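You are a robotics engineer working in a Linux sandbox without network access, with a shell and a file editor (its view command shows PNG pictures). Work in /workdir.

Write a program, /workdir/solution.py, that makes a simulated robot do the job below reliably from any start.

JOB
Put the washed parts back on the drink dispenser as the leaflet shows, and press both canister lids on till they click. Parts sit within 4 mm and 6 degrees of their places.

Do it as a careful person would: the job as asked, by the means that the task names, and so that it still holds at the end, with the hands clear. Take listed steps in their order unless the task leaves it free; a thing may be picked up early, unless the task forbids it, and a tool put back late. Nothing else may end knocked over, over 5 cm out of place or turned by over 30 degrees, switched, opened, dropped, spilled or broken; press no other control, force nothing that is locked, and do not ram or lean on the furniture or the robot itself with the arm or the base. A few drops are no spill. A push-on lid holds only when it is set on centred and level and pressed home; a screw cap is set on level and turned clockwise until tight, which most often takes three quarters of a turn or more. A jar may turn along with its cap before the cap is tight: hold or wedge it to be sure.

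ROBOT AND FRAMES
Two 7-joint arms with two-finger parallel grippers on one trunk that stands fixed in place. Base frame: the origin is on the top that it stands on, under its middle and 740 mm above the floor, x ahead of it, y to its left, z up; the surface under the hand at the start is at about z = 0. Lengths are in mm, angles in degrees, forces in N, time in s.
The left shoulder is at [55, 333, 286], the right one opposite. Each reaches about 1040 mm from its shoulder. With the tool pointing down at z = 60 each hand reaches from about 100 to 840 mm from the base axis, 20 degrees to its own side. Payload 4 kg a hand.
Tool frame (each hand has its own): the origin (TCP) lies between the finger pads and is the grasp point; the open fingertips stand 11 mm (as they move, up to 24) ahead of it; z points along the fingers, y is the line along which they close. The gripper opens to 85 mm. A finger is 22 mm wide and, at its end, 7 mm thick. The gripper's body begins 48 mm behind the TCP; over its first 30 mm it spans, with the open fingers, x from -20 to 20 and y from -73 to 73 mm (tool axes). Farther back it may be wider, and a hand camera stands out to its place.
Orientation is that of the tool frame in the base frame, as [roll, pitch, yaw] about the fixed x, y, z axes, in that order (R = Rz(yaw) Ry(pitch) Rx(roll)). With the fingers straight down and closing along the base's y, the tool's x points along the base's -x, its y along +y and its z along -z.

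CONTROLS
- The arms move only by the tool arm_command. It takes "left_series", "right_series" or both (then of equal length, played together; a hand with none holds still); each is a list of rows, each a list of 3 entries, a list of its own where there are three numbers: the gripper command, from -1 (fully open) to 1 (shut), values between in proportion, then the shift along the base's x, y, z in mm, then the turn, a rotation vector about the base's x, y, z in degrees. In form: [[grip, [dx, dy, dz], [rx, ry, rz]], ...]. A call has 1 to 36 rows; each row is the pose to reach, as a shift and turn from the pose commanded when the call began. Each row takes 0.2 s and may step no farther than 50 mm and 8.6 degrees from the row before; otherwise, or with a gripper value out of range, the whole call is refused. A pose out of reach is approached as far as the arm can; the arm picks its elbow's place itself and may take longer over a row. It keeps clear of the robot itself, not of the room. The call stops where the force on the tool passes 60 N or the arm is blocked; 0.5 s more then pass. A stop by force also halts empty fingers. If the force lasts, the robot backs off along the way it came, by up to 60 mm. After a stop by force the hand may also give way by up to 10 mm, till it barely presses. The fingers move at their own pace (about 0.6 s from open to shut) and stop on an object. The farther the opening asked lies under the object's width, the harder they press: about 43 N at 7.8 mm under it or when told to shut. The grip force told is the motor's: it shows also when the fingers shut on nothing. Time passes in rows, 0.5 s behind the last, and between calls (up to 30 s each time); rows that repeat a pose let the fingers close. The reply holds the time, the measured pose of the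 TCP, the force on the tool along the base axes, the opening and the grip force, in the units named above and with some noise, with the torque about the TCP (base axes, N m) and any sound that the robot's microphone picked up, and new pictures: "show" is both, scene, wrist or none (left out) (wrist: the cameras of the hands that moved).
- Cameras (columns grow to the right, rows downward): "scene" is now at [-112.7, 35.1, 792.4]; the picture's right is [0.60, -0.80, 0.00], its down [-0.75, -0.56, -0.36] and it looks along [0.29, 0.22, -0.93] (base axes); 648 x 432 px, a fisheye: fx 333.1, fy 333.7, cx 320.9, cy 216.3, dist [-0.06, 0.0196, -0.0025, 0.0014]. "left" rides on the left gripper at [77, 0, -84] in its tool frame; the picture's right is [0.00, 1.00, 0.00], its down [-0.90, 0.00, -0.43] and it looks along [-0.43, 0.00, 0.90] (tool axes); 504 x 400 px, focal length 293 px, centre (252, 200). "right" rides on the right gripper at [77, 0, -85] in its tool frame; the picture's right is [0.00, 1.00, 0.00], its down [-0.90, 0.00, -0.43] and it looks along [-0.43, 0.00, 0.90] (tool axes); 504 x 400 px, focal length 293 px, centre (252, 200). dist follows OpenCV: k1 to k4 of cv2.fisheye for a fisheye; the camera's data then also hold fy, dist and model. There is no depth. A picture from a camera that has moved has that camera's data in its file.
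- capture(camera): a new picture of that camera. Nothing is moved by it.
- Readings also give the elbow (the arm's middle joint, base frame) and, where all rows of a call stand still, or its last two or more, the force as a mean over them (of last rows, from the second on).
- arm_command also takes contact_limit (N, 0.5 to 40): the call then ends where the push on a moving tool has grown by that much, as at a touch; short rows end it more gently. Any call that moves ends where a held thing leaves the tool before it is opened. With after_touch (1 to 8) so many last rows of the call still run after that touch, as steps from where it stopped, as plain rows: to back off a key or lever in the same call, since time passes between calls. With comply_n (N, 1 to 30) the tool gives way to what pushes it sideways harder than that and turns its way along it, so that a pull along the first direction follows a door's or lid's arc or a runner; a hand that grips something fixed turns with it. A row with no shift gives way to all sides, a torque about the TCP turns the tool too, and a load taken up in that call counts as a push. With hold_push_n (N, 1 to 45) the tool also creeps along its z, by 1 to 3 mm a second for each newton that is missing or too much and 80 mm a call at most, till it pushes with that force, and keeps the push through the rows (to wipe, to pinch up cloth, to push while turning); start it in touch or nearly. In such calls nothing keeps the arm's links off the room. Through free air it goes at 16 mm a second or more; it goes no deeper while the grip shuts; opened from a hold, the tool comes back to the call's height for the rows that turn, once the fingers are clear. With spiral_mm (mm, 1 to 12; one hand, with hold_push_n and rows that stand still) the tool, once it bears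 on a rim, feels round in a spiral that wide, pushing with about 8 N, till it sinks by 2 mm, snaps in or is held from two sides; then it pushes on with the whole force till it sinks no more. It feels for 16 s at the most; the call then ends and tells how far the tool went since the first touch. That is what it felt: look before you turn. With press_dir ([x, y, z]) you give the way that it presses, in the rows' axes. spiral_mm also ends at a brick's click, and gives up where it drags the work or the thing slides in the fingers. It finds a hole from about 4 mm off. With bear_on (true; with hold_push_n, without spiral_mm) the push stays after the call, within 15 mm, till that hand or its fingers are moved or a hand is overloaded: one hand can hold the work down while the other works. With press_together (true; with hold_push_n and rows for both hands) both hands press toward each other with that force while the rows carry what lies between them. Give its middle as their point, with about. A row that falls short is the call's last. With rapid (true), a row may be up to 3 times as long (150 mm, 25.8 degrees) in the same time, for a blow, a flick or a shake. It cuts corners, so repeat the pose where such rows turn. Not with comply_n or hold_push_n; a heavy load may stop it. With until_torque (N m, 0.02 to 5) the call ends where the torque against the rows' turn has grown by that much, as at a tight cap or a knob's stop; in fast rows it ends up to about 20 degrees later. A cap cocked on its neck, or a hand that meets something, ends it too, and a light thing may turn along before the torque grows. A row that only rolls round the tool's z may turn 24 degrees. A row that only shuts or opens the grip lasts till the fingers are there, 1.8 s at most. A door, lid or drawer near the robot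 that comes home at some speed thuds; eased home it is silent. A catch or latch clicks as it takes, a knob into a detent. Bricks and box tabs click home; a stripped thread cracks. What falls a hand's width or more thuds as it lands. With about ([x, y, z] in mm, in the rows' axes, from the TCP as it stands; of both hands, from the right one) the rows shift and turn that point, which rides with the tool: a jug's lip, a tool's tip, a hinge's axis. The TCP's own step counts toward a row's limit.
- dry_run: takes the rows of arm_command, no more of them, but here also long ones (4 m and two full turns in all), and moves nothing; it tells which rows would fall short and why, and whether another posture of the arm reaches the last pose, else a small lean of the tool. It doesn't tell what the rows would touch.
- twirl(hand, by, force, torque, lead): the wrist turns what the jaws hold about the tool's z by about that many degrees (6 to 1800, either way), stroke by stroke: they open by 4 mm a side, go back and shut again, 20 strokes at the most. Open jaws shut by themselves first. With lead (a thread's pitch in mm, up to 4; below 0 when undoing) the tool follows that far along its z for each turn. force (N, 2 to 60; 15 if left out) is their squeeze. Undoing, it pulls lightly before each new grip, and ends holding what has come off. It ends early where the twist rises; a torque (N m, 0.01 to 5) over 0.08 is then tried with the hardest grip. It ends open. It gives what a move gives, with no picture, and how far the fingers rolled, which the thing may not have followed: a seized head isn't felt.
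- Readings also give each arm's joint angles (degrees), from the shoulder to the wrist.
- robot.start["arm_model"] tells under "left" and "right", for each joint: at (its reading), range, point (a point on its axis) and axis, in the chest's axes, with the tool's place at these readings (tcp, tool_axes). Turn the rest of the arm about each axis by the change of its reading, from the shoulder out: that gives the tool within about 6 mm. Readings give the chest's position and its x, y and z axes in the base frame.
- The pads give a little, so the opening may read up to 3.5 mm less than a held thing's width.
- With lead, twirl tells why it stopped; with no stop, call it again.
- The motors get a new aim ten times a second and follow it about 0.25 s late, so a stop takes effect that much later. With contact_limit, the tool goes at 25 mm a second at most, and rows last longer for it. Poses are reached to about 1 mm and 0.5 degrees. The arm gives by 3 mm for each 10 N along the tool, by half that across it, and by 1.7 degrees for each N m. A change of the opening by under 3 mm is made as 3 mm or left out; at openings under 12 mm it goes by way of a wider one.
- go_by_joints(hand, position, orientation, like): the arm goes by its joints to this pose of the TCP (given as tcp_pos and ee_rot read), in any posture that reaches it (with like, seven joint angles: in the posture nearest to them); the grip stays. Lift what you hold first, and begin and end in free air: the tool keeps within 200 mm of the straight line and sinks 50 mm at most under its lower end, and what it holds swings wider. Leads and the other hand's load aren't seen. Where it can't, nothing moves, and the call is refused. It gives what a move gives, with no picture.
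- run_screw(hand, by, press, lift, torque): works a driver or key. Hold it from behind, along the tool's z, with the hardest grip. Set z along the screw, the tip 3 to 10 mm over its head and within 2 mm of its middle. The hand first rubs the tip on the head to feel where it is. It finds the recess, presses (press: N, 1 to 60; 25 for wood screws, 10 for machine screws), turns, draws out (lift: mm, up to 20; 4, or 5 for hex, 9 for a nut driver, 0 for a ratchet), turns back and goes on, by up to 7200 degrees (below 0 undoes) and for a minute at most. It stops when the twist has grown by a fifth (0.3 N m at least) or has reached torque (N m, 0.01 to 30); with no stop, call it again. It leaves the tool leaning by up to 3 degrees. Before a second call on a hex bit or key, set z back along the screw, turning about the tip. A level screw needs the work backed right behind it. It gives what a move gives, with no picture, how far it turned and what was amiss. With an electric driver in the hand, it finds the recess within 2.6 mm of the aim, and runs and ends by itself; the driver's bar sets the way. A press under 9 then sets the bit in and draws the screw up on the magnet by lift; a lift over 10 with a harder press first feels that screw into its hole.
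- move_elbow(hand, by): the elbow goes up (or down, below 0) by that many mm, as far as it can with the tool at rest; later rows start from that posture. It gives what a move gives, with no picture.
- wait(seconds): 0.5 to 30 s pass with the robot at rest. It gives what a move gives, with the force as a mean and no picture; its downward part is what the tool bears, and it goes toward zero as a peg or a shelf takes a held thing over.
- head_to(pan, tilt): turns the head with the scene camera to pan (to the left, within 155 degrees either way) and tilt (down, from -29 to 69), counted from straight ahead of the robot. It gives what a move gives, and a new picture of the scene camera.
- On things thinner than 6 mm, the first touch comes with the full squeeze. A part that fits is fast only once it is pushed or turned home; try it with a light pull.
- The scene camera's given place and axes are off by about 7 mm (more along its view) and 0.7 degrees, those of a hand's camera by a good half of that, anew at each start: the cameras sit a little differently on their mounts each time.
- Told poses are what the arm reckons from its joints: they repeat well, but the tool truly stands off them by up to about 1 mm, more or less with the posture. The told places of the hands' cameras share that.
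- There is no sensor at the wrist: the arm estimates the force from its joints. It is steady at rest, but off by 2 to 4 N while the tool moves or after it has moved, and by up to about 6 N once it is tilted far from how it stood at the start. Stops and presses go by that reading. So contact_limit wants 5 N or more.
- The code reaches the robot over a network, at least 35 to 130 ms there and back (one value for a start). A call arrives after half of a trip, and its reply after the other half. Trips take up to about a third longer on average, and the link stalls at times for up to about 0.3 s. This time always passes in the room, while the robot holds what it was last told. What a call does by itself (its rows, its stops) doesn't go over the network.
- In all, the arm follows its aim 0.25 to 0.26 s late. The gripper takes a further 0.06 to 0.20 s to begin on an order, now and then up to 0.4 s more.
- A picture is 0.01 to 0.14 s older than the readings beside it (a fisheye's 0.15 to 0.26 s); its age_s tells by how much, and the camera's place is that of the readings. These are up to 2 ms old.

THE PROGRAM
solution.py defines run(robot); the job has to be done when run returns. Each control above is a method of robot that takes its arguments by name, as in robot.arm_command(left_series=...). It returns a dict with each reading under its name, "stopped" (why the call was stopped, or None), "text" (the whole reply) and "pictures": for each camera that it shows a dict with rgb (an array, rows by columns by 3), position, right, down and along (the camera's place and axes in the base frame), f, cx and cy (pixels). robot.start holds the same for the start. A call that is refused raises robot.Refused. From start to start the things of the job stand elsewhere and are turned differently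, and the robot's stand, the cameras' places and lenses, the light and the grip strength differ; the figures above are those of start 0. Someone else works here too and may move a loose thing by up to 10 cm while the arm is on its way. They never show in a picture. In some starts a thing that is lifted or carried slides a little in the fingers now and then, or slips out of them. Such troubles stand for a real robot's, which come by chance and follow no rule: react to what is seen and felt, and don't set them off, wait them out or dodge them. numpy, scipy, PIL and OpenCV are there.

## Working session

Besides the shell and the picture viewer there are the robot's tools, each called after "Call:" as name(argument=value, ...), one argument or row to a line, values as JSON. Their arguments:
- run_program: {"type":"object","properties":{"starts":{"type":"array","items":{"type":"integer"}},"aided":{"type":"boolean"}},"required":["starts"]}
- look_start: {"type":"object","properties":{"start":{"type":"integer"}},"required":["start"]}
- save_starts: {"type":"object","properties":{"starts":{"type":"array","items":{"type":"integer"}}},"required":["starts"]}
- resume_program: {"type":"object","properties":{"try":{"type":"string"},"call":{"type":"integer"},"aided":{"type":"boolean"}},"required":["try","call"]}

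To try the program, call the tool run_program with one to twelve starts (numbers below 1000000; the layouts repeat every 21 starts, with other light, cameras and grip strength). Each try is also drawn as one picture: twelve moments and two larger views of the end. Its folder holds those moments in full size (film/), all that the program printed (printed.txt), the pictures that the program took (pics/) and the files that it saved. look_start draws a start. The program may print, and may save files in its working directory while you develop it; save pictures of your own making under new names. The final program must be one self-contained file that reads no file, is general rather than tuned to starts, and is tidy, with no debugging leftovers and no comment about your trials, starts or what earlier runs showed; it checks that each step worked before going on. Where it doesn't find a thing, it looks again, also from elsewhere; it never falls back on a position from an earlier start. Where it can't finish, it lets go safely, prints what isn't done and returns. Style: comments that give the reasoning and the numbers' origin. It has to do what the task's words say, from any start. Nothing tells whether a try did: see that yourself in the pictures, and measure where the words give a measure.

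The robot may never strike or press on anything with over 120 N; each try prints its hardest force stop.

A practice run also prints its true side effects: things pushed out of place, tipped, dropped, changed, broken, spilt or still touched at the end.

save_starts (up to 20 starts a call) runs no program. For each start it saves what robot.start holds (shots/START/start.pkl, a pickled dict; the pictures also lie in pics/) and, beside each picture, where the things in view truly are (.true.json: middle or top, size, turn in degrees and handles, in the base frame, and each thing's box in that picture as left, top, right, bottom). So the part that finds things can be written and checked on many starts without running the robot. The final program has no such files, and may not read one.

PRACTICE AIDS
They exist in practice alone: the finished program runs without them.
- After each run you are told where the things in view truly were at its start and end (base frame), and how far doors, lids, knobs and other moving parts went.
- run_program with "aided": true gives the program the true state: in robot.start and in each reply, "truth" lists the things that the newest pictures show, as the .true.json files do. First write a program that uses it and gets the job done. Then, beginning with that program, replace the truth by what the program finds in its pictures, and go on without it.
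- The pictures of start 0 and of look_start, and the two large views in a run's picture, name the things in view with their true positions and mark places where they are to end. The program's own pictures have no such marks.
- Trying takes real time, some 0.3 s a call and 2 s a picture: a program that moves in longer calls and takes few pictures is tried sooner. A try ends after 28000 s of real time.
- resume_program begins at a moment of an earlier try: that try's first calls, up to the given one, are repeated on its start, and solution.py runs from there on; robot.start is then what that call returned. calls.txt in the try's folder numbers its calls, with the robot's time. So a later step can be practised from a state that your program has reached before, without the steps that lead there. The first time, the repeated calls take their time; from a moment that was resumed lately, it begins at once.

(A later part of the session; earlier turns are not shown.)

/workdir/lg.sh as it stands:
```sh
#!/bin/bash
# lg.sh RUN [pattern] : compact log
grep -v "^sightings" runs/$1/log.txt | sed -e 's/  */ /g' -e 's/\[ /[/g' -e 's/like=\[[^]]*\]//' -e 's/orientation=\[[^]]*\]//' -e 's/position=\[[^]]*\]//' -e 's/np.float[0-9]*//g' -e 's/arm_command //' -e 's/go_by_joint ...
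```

```bash
cd /workdir; ls runs/044_start210; ./lg.sh 044_start210 | awk '/FORCED DROP/{n++} n>=3' | cut -c1-220 | head -150
```

```text
calls.txt
film
film.png
log.txt
pics
printed.txt
solution.py
start.pkl
v000.pkl
v001.pkl
v002.pkl
v003.pkl
v004.pkl
v005.pkl
v006.pkl
v007.pkl
v008.pkl
v009.pkl
v010.pkl
v011.pkl
v012.pkl
v013.pkl
v014.pkl
v015.pkl
v016.pkl
v017.pkl
v018.pkl
v019.pkl
v020.pkl
v021.pkl
v022.pkl
v023.pkl
v024.pkl
v025.pkl
v026.pkl
v027.pkl
v028.pkl
v029.pkl
v030.pkl
v031.pkl
v032.pkl
v033.pkl
v034.pkl
v035.pkl
v036.pkl
v037.pkl
v038.pkl
v039.pkl
v040.pkl
v041.pkl
v042.pkl
v043.pkl
v044.pkl
v045.pkl
v046.pkl
v047.pkl
v048.pkl
v049.pkl
v050.pkl
v051.pkl
v052.pkl
v053.pkl
v054.pkl
v055.pkl
v056.pkl
v057.pkl
v058.pkl
v059.pkl
v060.pkl
v061.pkl
v062.pkl
v063.pkl
v064.pkl
v065.pkl
v066.pkl
v067.pkl
v068.pkl
v069.pkl
v070.pkl
v071.pkl
v072.pkl
v073.pkl
v074.pkl
v075.pkl
v076.pkl
v077.pkl
v078.pkl
v079.pkl
v080.pkl
v081.pkl
v082.pkl
v083.pkl
v084.pkl
v085.pkl
v086.pkl
v087.pkl
v088.pkl
v089.pkl
v090.pkl
v091.pkl
v092.pkl
v093.pkl
v094.pkl
v095.pkl
v096.pkl
v097.pkl
v098.pkl
v099.pkl
v100.pkl
v101.pkl
v102.pkl
v103.pkl
v104.pkl
v105.pkl
v106.pkl
v107.pkl
v108.pkl
v109.pkl
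v110.pkl
v111.pkl
v112.pkl
v113.pkl
v114.pkl
v115.pkl
v116.pkl
v117.pkl
v118.pkl
v119.pkl
v120.pkl
v121.pkl
v122.pkl
v123.pkl
v124.pkl
v125.pkl
v126.pkl
v127.pkl
v128.pkl
v129.pkl
v130.pkl
v131.pkl
v132.pkl
v133.pkl
v134.pkl
v135.pkl
v136.pkl
v137.pkl
v138.pkl
v139.pkl
v140.pkl
v141.pkl
v142.pkl
v143.pkl
v144.pkl
v145.pkl
v146.pkl
v147.pkl
v148.pkl
v149.pkl
v150.pkl
v151.pkl
v152.pkl
v153.pkl
v154.pkl
v155.pkl
v156.pkl
v157.pkl
v158.pkl
v159.pkl
v160.pkl
v161.pkl
v162.pkl
v163.pkl
>> FORCED DROP powder rotor [-65.9 80.4 282.3]
 #293 957s left 6 rows to 0.39 [-10.3 -9. 1. ] [-0.2 0.1 7.5] -> [339. 356.9 360.3] q [-11. -4. -4. 100. -0. 84. -74.] w 26.3 F [1.8 -0.6 0.9] 
 #294 959s left 4 rows to 1.00 [0. 0. 0.] [0. 0. 0.] -> [339.1 356.9 360.3] q [-11. -4. -4. 100. -0. 84. -74.] w 0.0 F [1.7 -0.6 0.8] 
 #295 959s wait seconds=0.5 
>> the powder rotor slipped out
 #296 960s capture camera=left 
 view 99 left [353.3 430.3 445.9]
 #297 967s J left    -> [450.1 329.7 389.3] q [-2. 11. -3. 80. 1. 90. -1.] w 0.0 F [0.1 -1. 1.3] 
 #298 968s left 4 rows to -1.00 [0. 0. 0.] [0. 0. 0.] -> [450.2 330. 389.2] q [-2. 11. -3. 80. 1. 90. -1.] w 85.0 F [0.2 -0.9 1.3] 
 #299 969s capture camera=left 
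 view 100 left [525.3 328.8 474.5]
fallen 20.0s 0.0 None
 #300 997s J left    -> [576.3 393.6 239.2] q [-7. 32. 1. 76. -0. 72. -0.] w 85.0 F [0. -0.9 2.2] 
 #301 998s J right    -> [114.3 186.9 390. ] q [83. 30. -1. 52. 0. 99. 72.] w 18.0 F [1.3 1.5 -1.2] 
 #302 1000s right 4 rows to -1.00 [0. 0. 0.] [0. 0. 0.] -> [114. 187.1 390.1] q [83. 30. -1. 52. 0. 99. 72.] w 85.3 F [1.4 1.4 -1.2] 
 #303 1000s capture camera=right 
 view 101 right [50.1 214.3 467.1]
fallen 37.6s 0.0 None
 #304 1049s J right    -> [401.5 62. 340.5] q [50. 29. 2. 61. -1. 90. 72.] w 85.3 F [0.7 2.9 -1.8] 
 #305 1050s J left    -> [423.2 470.2 390.3] q [-19. 10. 3. 80. -0. 90. 1.] w 85.0 F [0.8 -1.2 1.2] 
 #306 1051s capture camera=left 
 view 102 left [493.3 495.9 476. ]
fallen 26.7s 0.0 None
 #307 1088s J right    -> [296.3 133.3 389.8] q [61. 30. -5. 51. 3. 99. 142.] w 85.3 F [0.3 1.6 -1.7] 
 #308 1089s capture camera=right 
 view 103 right [234.4 101. 466.4]
fallen 7.1s 0.0 None
 #309 1102s J left    -> [260. 511. 389.5] q [-40. -6. 2. 97. 0. 89. -0.] w 85.0 F [2.2 -0.4 0.6] 
 #310 1103s capture camera=left 
 view 104 left [315.9 560.4 475.2]
fallen 15.4s 0.0 None
 #311 1131s J left    -> [260.5 510.9 314.9] q [-39. -5. 3. 110. 0. 75. 144.] w 85.0 F [-0.5 -1.6 1.3] 
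 #312 1131s capture camera=left 
 view 105 left [244.2 438.1 400.6]
 #313 1137s J right    -> [447. 17.7 314.6] q [42. 30. -0. 66. -0. 85. 0.] w 85.3 F [-1.6 2.6 -0.2] 
 #314 1137s capture camera=right 
 view 106 right [498.5 64.5 391.5]
 #315 1140s J left    -> [236.4 677.9 314.5] q [-62. 12. 1. 92. -0. 76. 144.] w 85.0 F [1.5 -2.3 1.4] 
 #316 1140s capture camera=left 
 view 107 left [247.7 604. 400.1]
 #317 1143s J right    -> [446.4 18.2 315. ] q [43. 29. 2. 66. -1. 85. -71.] w 85.3 F [-0.2 2. -0.7] 
 #318 1144s capture camera=right 
 view 108 right [507. -16. 391.9]
 #319 1147s J right    -> [182.7 -89.2 314.9] q [60. -5. -2. 110. -0. 75. -72.] w 85.3 F [-0.9 1.3 -1.8] 
 #320 1148s capture camera=right 
 view 109 right [251.4 -99.6 391.9]
 #321 1158s J left    -> [349.3 591.2 314.7] q [-40. 12. 3. 92. -1. 76. -143.] w 85.0 F [0.3 -1.2 0.8] 
 #322 1159s capture camera=left 
 view 110 left [274.8 584.5 400.3]
 #323 1161s J right    -> [290.2 -189.1 314.9] q [35. -5. 4. 110. 0. 75. -73.] w 85.3 F [-0.8 1. 0.8] 
 #324 1162s J right    -> [329.7 -330.1 314.9] q [2. -5. 2. 110. 0. 75. -72.] w 85.3 F [0.1 3.8 -0.3] 
 #325 1163s capture camera=right 
 view 111 right [351.7 -396.1 391.8]
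 #326 1165s J left    -> [154.2 648.4 356.3] q [-63. 3. 12. 95. -1. 83. -107.] w 85.0 F [1.3 -2.2 0.3] 
 #327 1168s J left    -> [-10. 590.5 389.8] q [-100. -6. 5. 97. 1. 89. -73.] w 85.0 F [1.2 -0.7 0.7] 
 #328 1168s capture camera=left 
 view 112 left [-84.5 595.3 475.5]
 #329 1172s J left    -> [176.5 713.2 409.9] q [-72. 12. 2. 74. 0. 94. -108.] w 85.0 F [-0.9 -2.1 2.5] 
 #330 1174s J left    -> [446.9 677.4 389.8] q [-42. 30. 1. 52. -0. 99. -144.] w 85.0 F [-0.8 -0.5 1.4] 
 #331 1174s capture camera=left 
 view 113 left [372.5 670.3 475.4]
 #332 1177s J right    -> [262.5 -146.9 352.9] q [39. -5. -3. 103. 0. 82. -72.] w 85.3 F [0. 1.4 -0.9] 
 #333 1178s J right    -> [88. -61.5 390.3] q [76. -6. -7. 97. -0. 89. -71.] w 85.3 F [0.7 2.1 -0.2] 
 #334 1179s capture camera=right 
 view 114 right [155.5 -45.9 467.4]
 #335 1185s J left    -> [580. 330.3 389.4] q [-0. 30. -1. 51. 0. 99. -0.] w 85.0 F [-0.3 -0.4 1.7] 
 #336 1185s capture camera=left 
 view 115 left [654.6 329.1 475.1]
 #337 1189s J left    -> [503.2 601.9 389.2] q [-32. 30. -1. 52. 0. 99. 72.] w 85.0 F [0.3 -2.4 0.8] 
 #338 1192s J left    -> [296. 793.6 390.2] q [-64. 30. -1. 51. 1. 99. 144.] w 85.0 F [1.1 -1.6 1.2] 
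 #339 1192s capture camera=left 
 view 116 left [306.7 719.7 475.9]
 #340 1196s J right    -> [224.6 -115.3 390. ] q [50. -6. -2. 97. -0. 89. 0.] w 85.3 F [-0.3 1.6 -0.8] 
 #341 1199s J right    -> [312.4 -233.7 389.4] q [22. -6. 1. 97. 0. 89. 72.] w 85.3 F [1.1 2.7 -0.3] 
 #342 1200s capture camera=right 
 view 117 right [308.1 -164.3 466.3]
 #343 1202s J right    -> [262.1 -66. 357.2] q [51. 3. -1. 94. 0. 83. 108.] w 85.3 F [0.2 1.4 -0.4] 
 #344 1204s J right    -> [100. 58.5 315.1] q [80. 12. -5. 92. 1. 77. 143.] w 85.3 F [-0.2 1.1 -2. ] 
 #345 1204s capture camera=right 
 view 118 right [54.2 6.3 392.1]
 #346 1207s J right    -> [350.1 -69.7 315.2] q [41. 12. -0. 92. -0. 76. 144.] w 85.3 F [-1. 2.1 -0.5] 
 #347 1208s capture camera=right 
 view 119 right [281.3 -78. 392.3]
 #348 1212s J left    -> [237. 677.4 315. ] q [-64. 12. -0. 92. -0. 76. 72.] w 85.0 F [-0.6 0.5 0.7] 
 #349 1213s capture camera=left 
 view 120 left [310.5 664.6 400.7]
 #350 1221s J right    -> [450.1 -329.9 339.9] q [0. 11. 1. 88. 0. 81. 144.] w 85.3 F [0.7 2.3 -0.2] 
 #351 1228s J right    -> [450.1 -329.7 339.8] q [1. 11. 1. 88. 0. 81. 144.] w 85.3 F [0.6 2.2 -0.2] 
 #352 1233s J right    -> [450.1 -329.7 339.8] q [1. 11. 1. 88. 0. 81. 144.] w 85.3 F [0.7 2.3 -0.2] 
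 #353 1237s J left    -> [423.3 469.9 314.5] q [-21. 12. 0. 92. 0. 76. -72.] w 85.0 F [-0.1 0. 1.3] 
 #354 1238s capture camera=left 
 view 121 left [420.6 544.6 400.1]
 #355 1241s J left    -> [440.3 235.4 339.2] q [13. 11. -1. 88. 0. 81. -73.] w 85.0 F [-0.3 -0.9 1.4] 
 #356 1243s J left    -> [316.8 33.9 364.6] q [47. 11. -3. 83. 1. 86. -73.] w 85.0 F [1.5 -0.4 0.4] 
 #357 1244s J left    -> [100.5 -57.5 389.9] q [84. 10. -1. 80. 0. 90. -72.] w 85.0 F [1.1 -1.7 2. ] 
 #358 1245s capture camera=left 
 view 122 left [173.1 -74. 475.7]
 #359 1247s J right    -> [423.8 -189.6 390.4] q [20. 11. -2. 79. 0. 90. 144.] w 85.3 F [0.2 1.8 -0.6] 
 #360 1247s capture camera=right 
 view 123 right [356.6 -172.2 467.4]
 #361 1250s J left    -> [351.2 68.2 370. ] q [42. 11. 1. 83. -0. 87. -36.] w 85.0 F [-1.1 -1.1 0.7] 
 #362 1252s J left    -> [451.7 331.2 351.9] q [1. 11. 1. 86. -0. 83. 0.] w 85.0 F [0.6 -2.6 1.7] 
 #363 1254s J left    -> [350.1 592.8 333.3] q [-41. 11. 2. 89. -0. 80. 37.] w 85.0 F [0.5 -2.1 1.8] 
 #364 1256s J left    -> [100.2 717.7 314.8] q [-82. 12. 3. 92. -1. 77. 73.] w 85.0 F [0. -1.4 1.6] 
 #365 1257s capture camera=left 
 view 124 left [173.7 732.4 400.2]
 #366 1261s J left    -> [446.8 677.7 314.2] q [-43. 30. -1. 66. 1. 85. 143.] w 85.0 F [-1.1 -2.3 1.7] 
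 #367 1261s capture camera=left 
 view 125 left [430.5 604.7 399.8]
 #368 1263s J left    -> [571.8 424.7 314.5] q [-12. 30. -2. 65. 1. 85. 143.] w 85.0 F [0.5 0. 1.4] 
 #369 1265s J left    -> [545.1 143.4 315. ] q [20. 29. -2. 66. 1. 85. 143.] w 85.0 F [0.5 -0.8 0.8] 
 #370 1265s capture camera=left 
 view 126 left [472.4 125.4 400.4]
 #371 1268s J right    -> [438.8 -424.7 340.4] q [-14. 11. 1. 88. -0. 81. 144.] w 85.3 F [-0.2 1.8 -1. ] 
 #372 1272s J left    -> [376.2 -82.1 314.6] q [52. 29. -1. 66. 1. 85. 36.] w 85.0 F [1.4 -0.3 1.9] 
 #373 1276s J left    -> [113.8 -187.1 314.4] q [84. 30. -0. 66. 0. 85. -72.] w 85.0 F [1.5 -0.7 0.6] 
 #374 1276s capture camera=left 
 view 127 left [186.6 -203.6 400.1]
PLAN 0.3s ('left', 'powder rotor', 24, [0. , 0. , 76.5], [0.0, 0.0, -1.0], [-49.5, 35.2, 0. , 105.7, 0. , 39.1, -41.8], [-3.7, -1.5, 0. , 120.1, -0. , 61.4, -86.3])
 #375 1279s left 4 rows to 0.58 [0. 0. 0.] [0. 0. 0.] -> [113.9 -187.2 314.3] q [84. 30. -0. 66. 0. 85. -72.] w 18.4 F [1.5 -0.7 0.5] 
 #376 1280s J left    -> [362.8 74.2 358.1] q [40. 11. 1. 84. -0. 84. -78.] w 18.4 F [-0.8 -1.8 1.5] 
 #377 1282s J left    -> [324.3 346.6 360.7] q [-2. -7. 2. 103. 0. 84. -87.] w 18.4 F [1.6 -2.4 0.9] 
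 #378 1282s capture camera=left 
 view 128 left [325.3 421.2 446.4]
preview ('dispenser', [-1.5, 0. , -0. , 0. ]) ('canister', [-1.2, 0.1, -0. , -0.1])
 #379 1287s J left    -> [384.5 491.6 290.9] q [-25. 9. 2. 100. -0. 71. -64.] w 18.4 F [-0.4 -1.7 1.6] heard: thud, thud
 #380 1288s J left    -> [347.5 664.5 195.8] q [-48. 24. 2. 97. -1. 59. -40.] w 18.4 F [-0.1 -1.5 2.4] 
 #381 1290s left 4 rows to 0.34 [0. 0. 0.] [0. 0. 0.] -> [347.7 664.3 195.9] q [-48. 24. 2. 97. -1. 59. -41.] w 28.4 F [-0.3 -1.3 2.5] 
 #382 1291s capture camera=left 
 view 129 left [347.6 739.4 281.2]
refresh 0.2s True powder rotor [348.6 664.2 -0. ] [0.54, 1.0] ([-0.4, -0.8, -0. , -0.2], 0)
 #383 1294s left 9 rows to 0.34 [0.9 -0.1 -95.4] [0.2 -0.2 0.6] cl=8 -> [348.4 664.1 100.8] q [-47. 32. 3. 105. -2. 43. -40.] w 28.4 F [-0.3 -2.3 2.1] 
 #384 1294s capture camera=left 
 view 130 left [347.2 738.4 186.8]
 #385 1295s left 2 rows to 0.34 [0.7 0.4 -24.3] [-0.3 0.1 -0.2] cl=8 -> [348.5 663.8 76.6] q [-49. 35. 1. 106. -2. 39. -41.] w 28.4 F [-0.4 -1.7 2.6] 
 #386 1296s capture camera=left 
 view 131 left [347.1 738.9 161.9]
 #387 1297s left 4 rows to 1.00 [0. 0. 0.] [0. 0. 0.] -> [348.5 663.9 76.8] q [-49. 35. 1. 106. -2. 39. -41.] w 11.9 F [-0.5 -1.8 2.8] 
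 #388 1300s left 10 rows to 1.00 [0.1 0.5 119.7] [0.1 0.3 -0.3] -> [349. 664.6 196.7] q [-47. 24. 3. 97. -1. 59. -41.] w 11.9 F [0.6 -2.2 1.2] 
 #389 1303s J left    -> [424.3 470.1 340.1] q [-21. 11. 1. 88. -0. 81. -86.] w 11.9 F [-0.3 -0.2 0.8] 
 #390 1305s J left    -> [323.7 345.8 360.4] q [-4. -7. -0. 103. -0. 84. -86.] w 11.9 F [0.9 -0.4 0.6] 
 #391 1306s capture camera=left 
 view 132 left [324.7 420.7 445.8]
measure 2.1s in hand [0.6 0.2 76.6] [-0. -0. -179.9] err ([-0.4, 0.4, -0.2, -0. ], 0) ('dispenser', [-1.1, -0.3, -0. , -0. ]) ('canister', [-63.7, -481.3, 165. , 50.9])
 #392 1310s left 3 rows to 1.00 [1.8 -0.7 -23.8] [0. 0.1 -0.1] cl=8 -> [326.3 345. 336.4] q [-4. -6. -0. 106. -0. 79. -86.] w 11.9 F [0.5 -1.5 1.3] 
 #393 1310s capture camera=left 
 view 133 left [327.5 419.8 422. ]
measure 1.8s in hand [0.8 0.2 76.4] [-0. -0. -179.9] err ([0.1, 0.9, -0. , -0. ], 0) ('dispenser', [-1. , 0.2, -0. , -0. ]) ('canister', [-63.6, -480.8, 165. , 50.9])
 #394 1313s left 2 rows to 1.00 [-0.7 0.4 0. ] [-0.1 -0. -0.1] cl=8 -> [326.2 345. 336.6] q [-4. -6. -0. 106. -0. 79. -86.] w 11.9 F [0.7 -1.5 1.2] 
 #395 1313s capture camera=left 
```

```bash
cd /workdir; cat src/h_job.py
```

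```text
# ---------------------------------------------------------------------------------- the job

TOUCH = 8  # N: a stop at this push is clear of the arm's 2 to 4 N of force error, and harms nothing
PRESSES = (32, 45)  # N: push fits go home under 6 to 30 N; 45 is the most that the arm will hold

# How a part may slide and pivot between the jaws, a little or a lot (tool frame), and sit amiss (its own frame).
TIPS = nudge([(x, 0, z, 0, turn, 0) for x in range(-3, 4) for z in range(-3, 9) for turn in range(-6, 7, 2)])
SWINGS = nudge([(x, 0, z, 0, turn, 0) for x in range(-8, 9, 2) for z in range(-6, 15, 2) for turn in range(-30, 31, 3)])
PERCHES = nudge([(x, y, z, a, b, 0) for x in range(-6, 7, 3) for y in range(-6, 7, 3) for z in range(3, 19, 3)
                 for a in range(-12, 13, 4) for b in range(-12, 13, 4)])
SPINS = at(yaw=np.arange(-44, 45, 2))
SLIDES = at(*np.mgrid[-4:5, -4:5].reshape(2, -1))  # rims are 3 wide, so a fit may catch on the wrong side of one
# Where to try a part that lands on a rim; the tightest seats have 1 mm of play to each side.
PECKS = [(0, 0), (0, 0), (1.5, 0), (-1.5, 0), (0, 1.5), (0, -1.5), (1.5, 1.5), (-1.5, -1.5), (1.5, -1.5), (-1.5, 1.5)]


class Job:
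    """Takes the leaflet's steps one by one."""

    def __init__(self, robot):
        self.body = Body(robot)
        self.room, self.scout = self.body.room, Scout(self.body)

    def plan(self, things, goal, rise=30):
        plans = [self.room.transfer(hand, thing, goal, rise) for thing in things for hand in self.body.hands]
        return min(filter(None, plans), key=lambda plan: plan.cost, default=None)

    def lose(self, thing):
        self.room.things.remove(thing)
        self.body.lost = thing

    def approach(self, hand, thing, way):
        """Goes down to a grasp, looking on the way whether the part still lies there; gives the way as it went."""
        body, kind, planned = self.body, thing.kind, thing.T
        others = [other for other in self.room.things if other is not thing]
        tools, freedom = np.array(way.tools), [1, 1, 0, 0, 0, 1] if thing.loose else [2] * 6
        for leg in (slice(0), slice(None, 1, -1), slice(1, None, -1)):  # at the top, 24 mm short, at the part
            if len(tools[leg]) and body.glide(hand, tools[leg], contact_limit=TOUCH):
                self.room.snags.append((hand, tools[0]))
                body.back_out(hand, tools)
                raise Trouble(f"the hand did not get down to the {kind.name}")
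            view, top = body.look(hand), not len(tools[leg])
            if top and thing.loose:
                there = self.scout.refresh(view, thing) or view.support(thing, others)[1] < 0.3  # or out of view
                thing.T = kind.nearest_turn(thing.T, planned)
                if self.room.gaps(hand, np.array(way.joints), [hand.width], without=thing)[:, 0].min() < 0:
                    raise Trouble(f"something has come to lie close to the {kind.name}")
            else:
                trial = Thing(kind, thing.T)
                fit([(trial, view)], {trial: freedom}, [5, 3, 2, 2, 1.5, 1.5], others)
                there = view.support(trial, others)[0] > 0.6 * kind.least
                thing.T = trial.T if there else thing.T
            if not there:
                self.room.snags.append((hand, tools[0]))  # if the view was at fault, another grasp gives another
                if top or not thing.loose:
                    self.lose(thing)
            if not (there and near(planned, thing.T, 6, 6)):
                body.back_out(hand, tools)
                raise Trouble(f"the {kind.name} is not where it was")
            tools = begun_at(way, thing.T @ inv(planned) @ way.tools[0])
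        return tools

    def take(self, plan):
        """Picks the part up and brings it out into free air."""
        body, hand, thing, grasp, way = self.body, plan.hand, plan.thing, plan.grasp, plan.reach
        body.go_to_top(hand, way)
        body.grip(hand, reaching(grasp.width)[1])
        tools = self.approach(hand, thing, way)
        body.grip(hand, 0)
        if not max(grasp.width - 4, 0.8) < hand.width < grasp.width + 3:
            body.grip(hand, reaching(grasp.width)[1])
            body.back_out(hand, tools)
            self.room.snags.append((hand, tools[0]))
            self.lose(thing)
            raise Trouble(f"the fingers did not close on the {thing.kind.name}")
        self.room.things.remove(thing)
        # The jaws centre the part and turn it square to them; what else the hand is off by stays.
        off = difference(np.eye(4), inv(hand.tool) @ tools[0]) * [1, 0, 1, 0, 1, 0]
        hand.load, hand.grasp, hand.grasped = Thing(thing.kind, nudge(off) @ inv(grasp.tool)), grasp, hand.width
        stopped = body.glide(hand, begun_at(plan.take, tools[0])[1:])
        if stopped:
            raise Trouble(f"lifting the {thing.kind.name} {stopped}")

    def measure(self, hand, beneath=()):
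        """One picture shows the held part and what it goes on, so that errors of the camera cancel."""
        view, load, tool = self.body.look(hand), hand.load, hand.tool
        part = Thing(load.kind, tool @ load.T)
        things = self.room.things + [part]
        closing = load.T[1, :3] ** 2  # the jaws fix all but sliding between them and pivoting about their line
        held, slid, pivoted = ([*(shift - (shift - 0.5) * closing), *(pivot * closing + 0.05)]
                               for shift, pivot in ((0.5, 0), (1, 0), (2, 2)))
        contact = at(z=fingertip(hand.width) - 5)
        sunk = shifted(part.T, np.arange(2, 13)[:, None] * [0, 0, -1])
        tipped, swung = (tool @ contact @ moves @ inv(hand.grasp.tool @ contact) for moves in (TIPS, SWINGS))
        # A pivot can always be bent to fit a little better, so it needs a clear lead, or a knock to explain it.
        surprises = [(sunk, slid, 0.03), (tipped, pivoted, 0.11), (swung, pivoted, 0.03 if hand.knocked else 0.16)]
        if part.kind is ROTOR and beneath:  # its round stem may roll between the jaws, which matters only in its seat
            surprises.append((part.T @ SPINS, [*held[:5], 3], 0.03))
        locate(view, part, things, held, surprises)
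        load.T, hand.knocked = inv(tool) @ part.T, False
        self.register(view, beneath, things)

    def register(self, view, beneath, things):
        """Measures the dispenser, and then what sits on it; each camera places them a little differently."""
        freedom = [1, 1, 0, 0, 0, 0.3]
        for thing in beneath:
            before, whole = thing.T, thing is self.room.dispenser
            locate(view, thing, things, freedom, [(before @ SLIDES, freedom, 0.08 if whole else 0.2)])
            if view.evidence(thing, things) < 50:  # a sliver that shows past the load would only mislead
                thing.T = before
            elif whole:
                for other in things:
                    if other.seat is not None and other is not thing:
                        other.T = thing.T @ inv(before) @ other.T

    def lower(self, hand, way, goal, beneath, stages):
        """Brings the load down a way, measuring it again at some heights; tells whether it arrived."""
        body, start = self.body, hand.load.T

        def aim(height=0):
            return shifted(hand.load.kind.nearest_turn(goal(), way.tools[0] @ start) @ inv(hand.load.T), (0, 0, height))

        def as_planned():
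            """Measures anew, and tells whether the way still fits: the aim is near it, and within the joints' ends."""
            self.measure(hand, beneath)
            postures = hand.arm.inverse(aim(), hand.q[2] + np.array([-15, 0, 15]))  # the arm swivels a little by itself
            return near(aim(), way.tools[0], 8, 5) and hand.arm.spare(postures).max() > 0

        def aligned(height):
            for _ in range(3):
                if not as_planned():
                    return False
                if near(hand.tool, aim(height), 0.7, 0.5):
                    break
                body.glide(hand, [aim(height)] * 2, contact_limit=TOUCH)
            return True

        if not as_planned():
            return False
        path = [T for T in begun_at(way, aim())[::-1] if T[2, 3] > aim(stages[0])[2, 3]]
        for height in stages:
            hand.knocked = bool(body.glide(hand, path + [aim(height)], contact_limit=TOUCH))
            if hand.knocked or not aligned(height):
                return False
            path = []
        # Where the part lands on a rim, it is lifted and tried again a little to each side.
        for count, (x, y) in enumerate(PECKS):
            aside = goal()[:3, :3] @ (x, y, 0)
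            if count:
                lifted = shifted(hand.tool, (0, 0, 4))
                body.glide(hand, [lifted, shifted(aim(lifted[2, 3] - aim()[2, 3]), aside)])
            body.glide(hand, [shifted(aim(-3), aside)], step=3, contact_limit=TOUCH)
            if not as_planned():
                return False
            if hand.tool[2, 3] - aim()[2, 3] < 2.5:
                return True
        return False

    def deliver(self, hand, way, goal, beneath=(), stages=(20,)):
        """Sets the load down at a goal and lets go. If it shifts in the jaws, the way there is planned anew."""
        body, kind = self.body, hand.load.kind
        for _ in range(3):
            body.go_to_top(hand, way)
            if self.lower(hand, way, goal, beneath, stages):
                thing, hand.load = Thing(kind, hand.tool @ hand.load.T), None
                self.room.things.append(thing)
                body.grip(hand, parting(hand.grasped)[1])
                body.glide(hand, begun_at(way, hand.tool)[1:])
                return thing
            self.room.snags.append((hand, way.tools[0]))
            body.back_out(hand, np.array(way.tools))
            way = self.room.way_to(hand, goal(), stages[0])
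            if way is None:
                break
        raise Trouble(f"the {kind.name} could not be set down")

    def let_down(self, hand):
        """Lowers the load till something bears it, and lets go; how it comes to rest is not known."""
        body, start = self.body, hand.tool
        body.glide(hand, [shifted(start, (0, 0, -start[2, 3]))], contact_limit=TOUCH)
        body.lost, hand.load = Thing(hand.load.kind, hand.tool @ hand.load.T), None
        body.grip(hand, parting(hand.grasped)[1])
        body.glide(hand, [start])

    def set_down(self, hand, way, place):
        """Rests the load at a place on the counter."""
        try:
            self.deliver(hand, way, lambda: place).T = place
        except Trouble:
            if not hand.load or norm((hand.tool @ hand.load.T - place)[:2, 3]) > 60:
                raise
            self.let_down(hand)  # it is over the place, but does not hang as it seems to

    def set_aside(self, hand):
        """Frees a hand by setting its load on the counter: upright if it can, else on a side, else as it hangs."""
        kind, T = hand.load.kind, hand.tool @ hand.load.T
        hanging = at(z=20) @ kind.resting(T[:3, :3])  # with room for fingertips that may reach lower than it does
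        for rest in (kind.rests[0], kind.nearest_rest(T), hanging):
            for place in self.room.free_places(kind, rest, T[:3, 3]):
                way = self.room.way_to(hand, place, 30)
                if way and rest is hanging:
                    self.body.go_to_top(hand, way)
                    return self.let_down(hand)
                if way:
                    return self.set_down(hand, way, place)
        raise Trouble(f"there is no place for the {kind.name}")

    def stopover(self, thing, goal, rest):
        """A plan that rests a part on the counter where another grasp takes it on, and that place."""
        kind, found = thing.kind, []
        self.room.things.remove(thing)
        for place in self.room.free_places(kind, rest, (thing.T[:3, 3] + goal[:3, 3]) / 2):
            first = self.plan([thing], place)
            second = first and self.plan([Thing(kind, place)], goal, kind.stages[0])
            if first and not second and rest is not kind.rests[0]:  # it will do if it can be stood up there
                second = self.plan([Thing(kind, place)], place @ inv(rest) @ at(yaw=180))
            if second:
                found.append((first.cost + second.cost, first, place))
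                if len(found) == 6:
                    break
        self.room.things.append(thing)
        return min(found, key=lambda item: item[0], default=(0, None, None))[1:]

    def relay(self, thing, goal):
        """Moves a part that no single grasp brings to its goal; one that can't be stood up is turned as it lies."""
        kind = thing.kind
        plan, place = self.stopover(thing, goal, kind.rests[0])
        if not plan and kind.nearest_rest(thing.T) is not kind.rests[0]:
            plan, place = self.stopover(thing, goal, kind.nearest_rest(thing.T))
        if not plan:
            if self.room.close is TIGHT:  # it may not lie as it seemed to
                self.lose(thing)
            self.room.close = TIGHT
            raise Trouble(f"no grasp takes the {kind.name} to its place")
        self.take(plan)
        self.set_down(plan.hand, plan.put, place)

    def preview(self, plan, things):
        """Measures what a part will go on with the empty hand, from where it will bring the part."""
        self.body.grip(plan.hand, parting(plan.grasp.width)[1])
        self.body.go_to_top(plan.hand, plan.put)
        view, planned = self.body.look(plan.hand), self.room.dispenser.T
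        for _ in range(3):  # each round makes up for 5 mm or so, and the head's camera may have been off by 10
            self.register(view, things, self.room.things)
        if not near(planned, self.room.dispenser.T, 4, 2):
            raise Trouble("the dispenser does not stand quite where it seemed to")

    def fit_in(self, plan, seat, again):
        """Takes a part to its seat, which is measured on what the part rests on."""
        body, hand, kind = self.body, plan.hand, plan.thing.kind
        beneath = [self.room.dispenser]
        beneath += [thing for thing in self.room.things if thing.kind in RESTS_ON.get(kind, ())
                    and thing.seat is not None and abs(thing.seat[0, 3] - seat[0, 3]) < 50]
        watched = beneath[:-1] if kind is GRID else beneath  # the grid hides the pan

        def goal():
            return beneath[-1].T @ inv(beneath[-1].seat) @ seat

        if (kind is PAN or again) and plan.thing.loose:  # the pan hides the dispenser
            self.preview(plan, beneath)
        self.take(plan)
        clicks = body.clicks
        try:
            thing = self.deliver(hand, plan.put, goal, [] if kind is PAN else watched, kind.stages)
        except Trouble:
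            if not body.lost or norm((body.lost.T - goal())[:2, 3]) > 15:
                raise
            print(f"the {kind.name} slipped out over its seat")
            body.rise(hand)
            body.grip(hand, parting(plan.grasp.width)[1])
            thing, body.lost = Thing(kind, goal()), None
            self.room.things.append(thing)
        self.inspect(hand, thing, seat)
        if kind is LID:
            self.press(hand, thing, clicks)
        thing.seat = seat

    def levelled(self, thing, seat):
        """The pose of a part that has sunk to its seat's height where it is, with the axes of the dispenser."""
        return at(*thing.T[:2, 3], seat[2, 3], yaw_of(thing.kind.nearest_turn(thing.T, self.room.dispenser.T)))

    def seated(self, thing, seat):
        """Whether a part has sunk into a seat; the lowest rim that it can be caught on is 6 high."""
        hull, level = thing.shape.hull, self.levelled(thing, seat)
        raised = (apply(thing.T, hull) - hull)[:, 2].max() - seat[2, 3]
        if abs(raised) > 4 or not near(self.room.dispenser.T @ seat, level, 6, 5):
            return False
        thing.T = level
        return True

    def inspect(self, hand, thing, seat):
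        """Looks whether a part that was let go is there, and has sunk into its seat."""
        view, kind, things = self.body.look(hand), thing.kind, self.room.things
        thing.T = self.levelled(thing, seat)
        locate(view, thing, things, [2, 2, 0, 0, 0, 2], [(thing.T @ PERCHES, [2] * 6, 0.1)])
        settle(thing, [view], things)
        support, share = view.support(thing, things)
        if share > 0.3 and not (support > 0.85 * kind.least and view.has_colour(thing, things)):
            self.lose(thing)
            raise Trouble(f"the {kind.name} is not in its place")
        if not self.seated(thing, seat):
            raise Trouble(f"the {kind.name} does not sit in its place")

    def press(self, hand, lid, clicks):
        """Presses the lid's middle with the shut fingertips, till more than `clicks` clicks have been heard."""
        body, gate, R = self.body, hand.tool, hand.tool[:3, :3]
        body.grip(hand, 0)
        corner = R @ [11 * -np.sign(R[2, 0]) * (abs(R[2, 0]) > 0.1), 0, fingertip(0)]  # the lowest, if it leans
        touch = pose(R, apply(lid.T, np.array([0, 0, 19]))[0] - corner)
        body.glide(hand, [shifted(touch, (0, 0, 15)), shifted(touch, (0, 0, 1))], contact_limit=TOUCH)
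        for force in PRESSES:
            body.rows(hand, [hand.tool] * 12, hold_push_n=force, press_dir=[0, 0, -1])
            if body.clicks > clicks:
                break
        body.rows(hand, [shifted(hand.tool, (0, 0, z)) for z in (20, 35)])  # the arm gave by up to 14 mm
        body.glide(hand, [gate])
        if body.clicks == clicks:
            raise Trouble("the lid did not click")

    def free_hands(self):
        for hand in self.body.hands:
            self.body.rise(hand)
            if hand.load:
                self.set_aside(hand)

    def step(self, kind, seat):
        """One step of the leaflet; tells whether it is done. After any trouble, it goes on from what is then known."""
        self.room.close = CLOSE
        for attempt in range(12):
            try:
                self.free_hands()
                if self.body.lost:
                    lost, self.body.lost = self.body.lost, None
                    found = self.scout.recover(lost, seat)
                    if found and found.kind is not LID and self.seated(found, seat):  # it fell right into place
                        found.seat = seat
                        return True
                things = [thing for thing in self.room.things if thing.kind is kind and thing.seat is None]
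                if not things:
                    self.scout.survey()
                    if kind in self.scout.missing(self.room.things):
                        print(f"the {kind.name} is not to be seen")
                        return False
                    continue
                things = [thing for thing in things if not thing.loose] or things  # one that lies amiss comes first
                goal = self.room.dispenser.T @ seat
                plan = self.plan(things, goal, kind.stages[0])
                if plan:
                    self.fit_in(plan, seat, attempt > 0)
                    return True
                self.relay(min(things, key=lambda thing: norm(thing.T[:3, 3] - goal[:3, 3])), goal)
            except (Trouble, self.body.robot.Refused) as trouble:
                print(trouble)
        return False

    def stand_back(self):
        """Ends with both hands empty and away from the dispenser."""
        body = self.body
        with suppress(Trouble, body.robot.Refused):
            self.free_hands()
        for hand in body.hands:
            with suppress(Trouble, body.robot.Refused):
                if hand.load:
                    self.let_down(hand)
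                if self.room.dispenser and norm((hand.tool - self.room.dispenser.T)[:2, 3]) < 220:
                    spots = body.parking(hand, 50)
                    apart = norm((hand.arm.forward(spots)[0] - self.room.dispenser.T)[:, :2, 3], axis=1)
                    body.park(hand, spots[apart > 220])


def run(robot):
    job, steps = Job(robot), list(STEPS)
    try:
        job.scout.find_all()
        while steps and job.step(*steps[0]):
            steps.pop(0)
    except (Trouble, robot.Refused) as trouble:
        print(trouble)
    finally:
        job.stand_back()
        print("Not done: " + ", ".join(kind.name for kind, _ in steps) if steps else "All parts are in place.")
```

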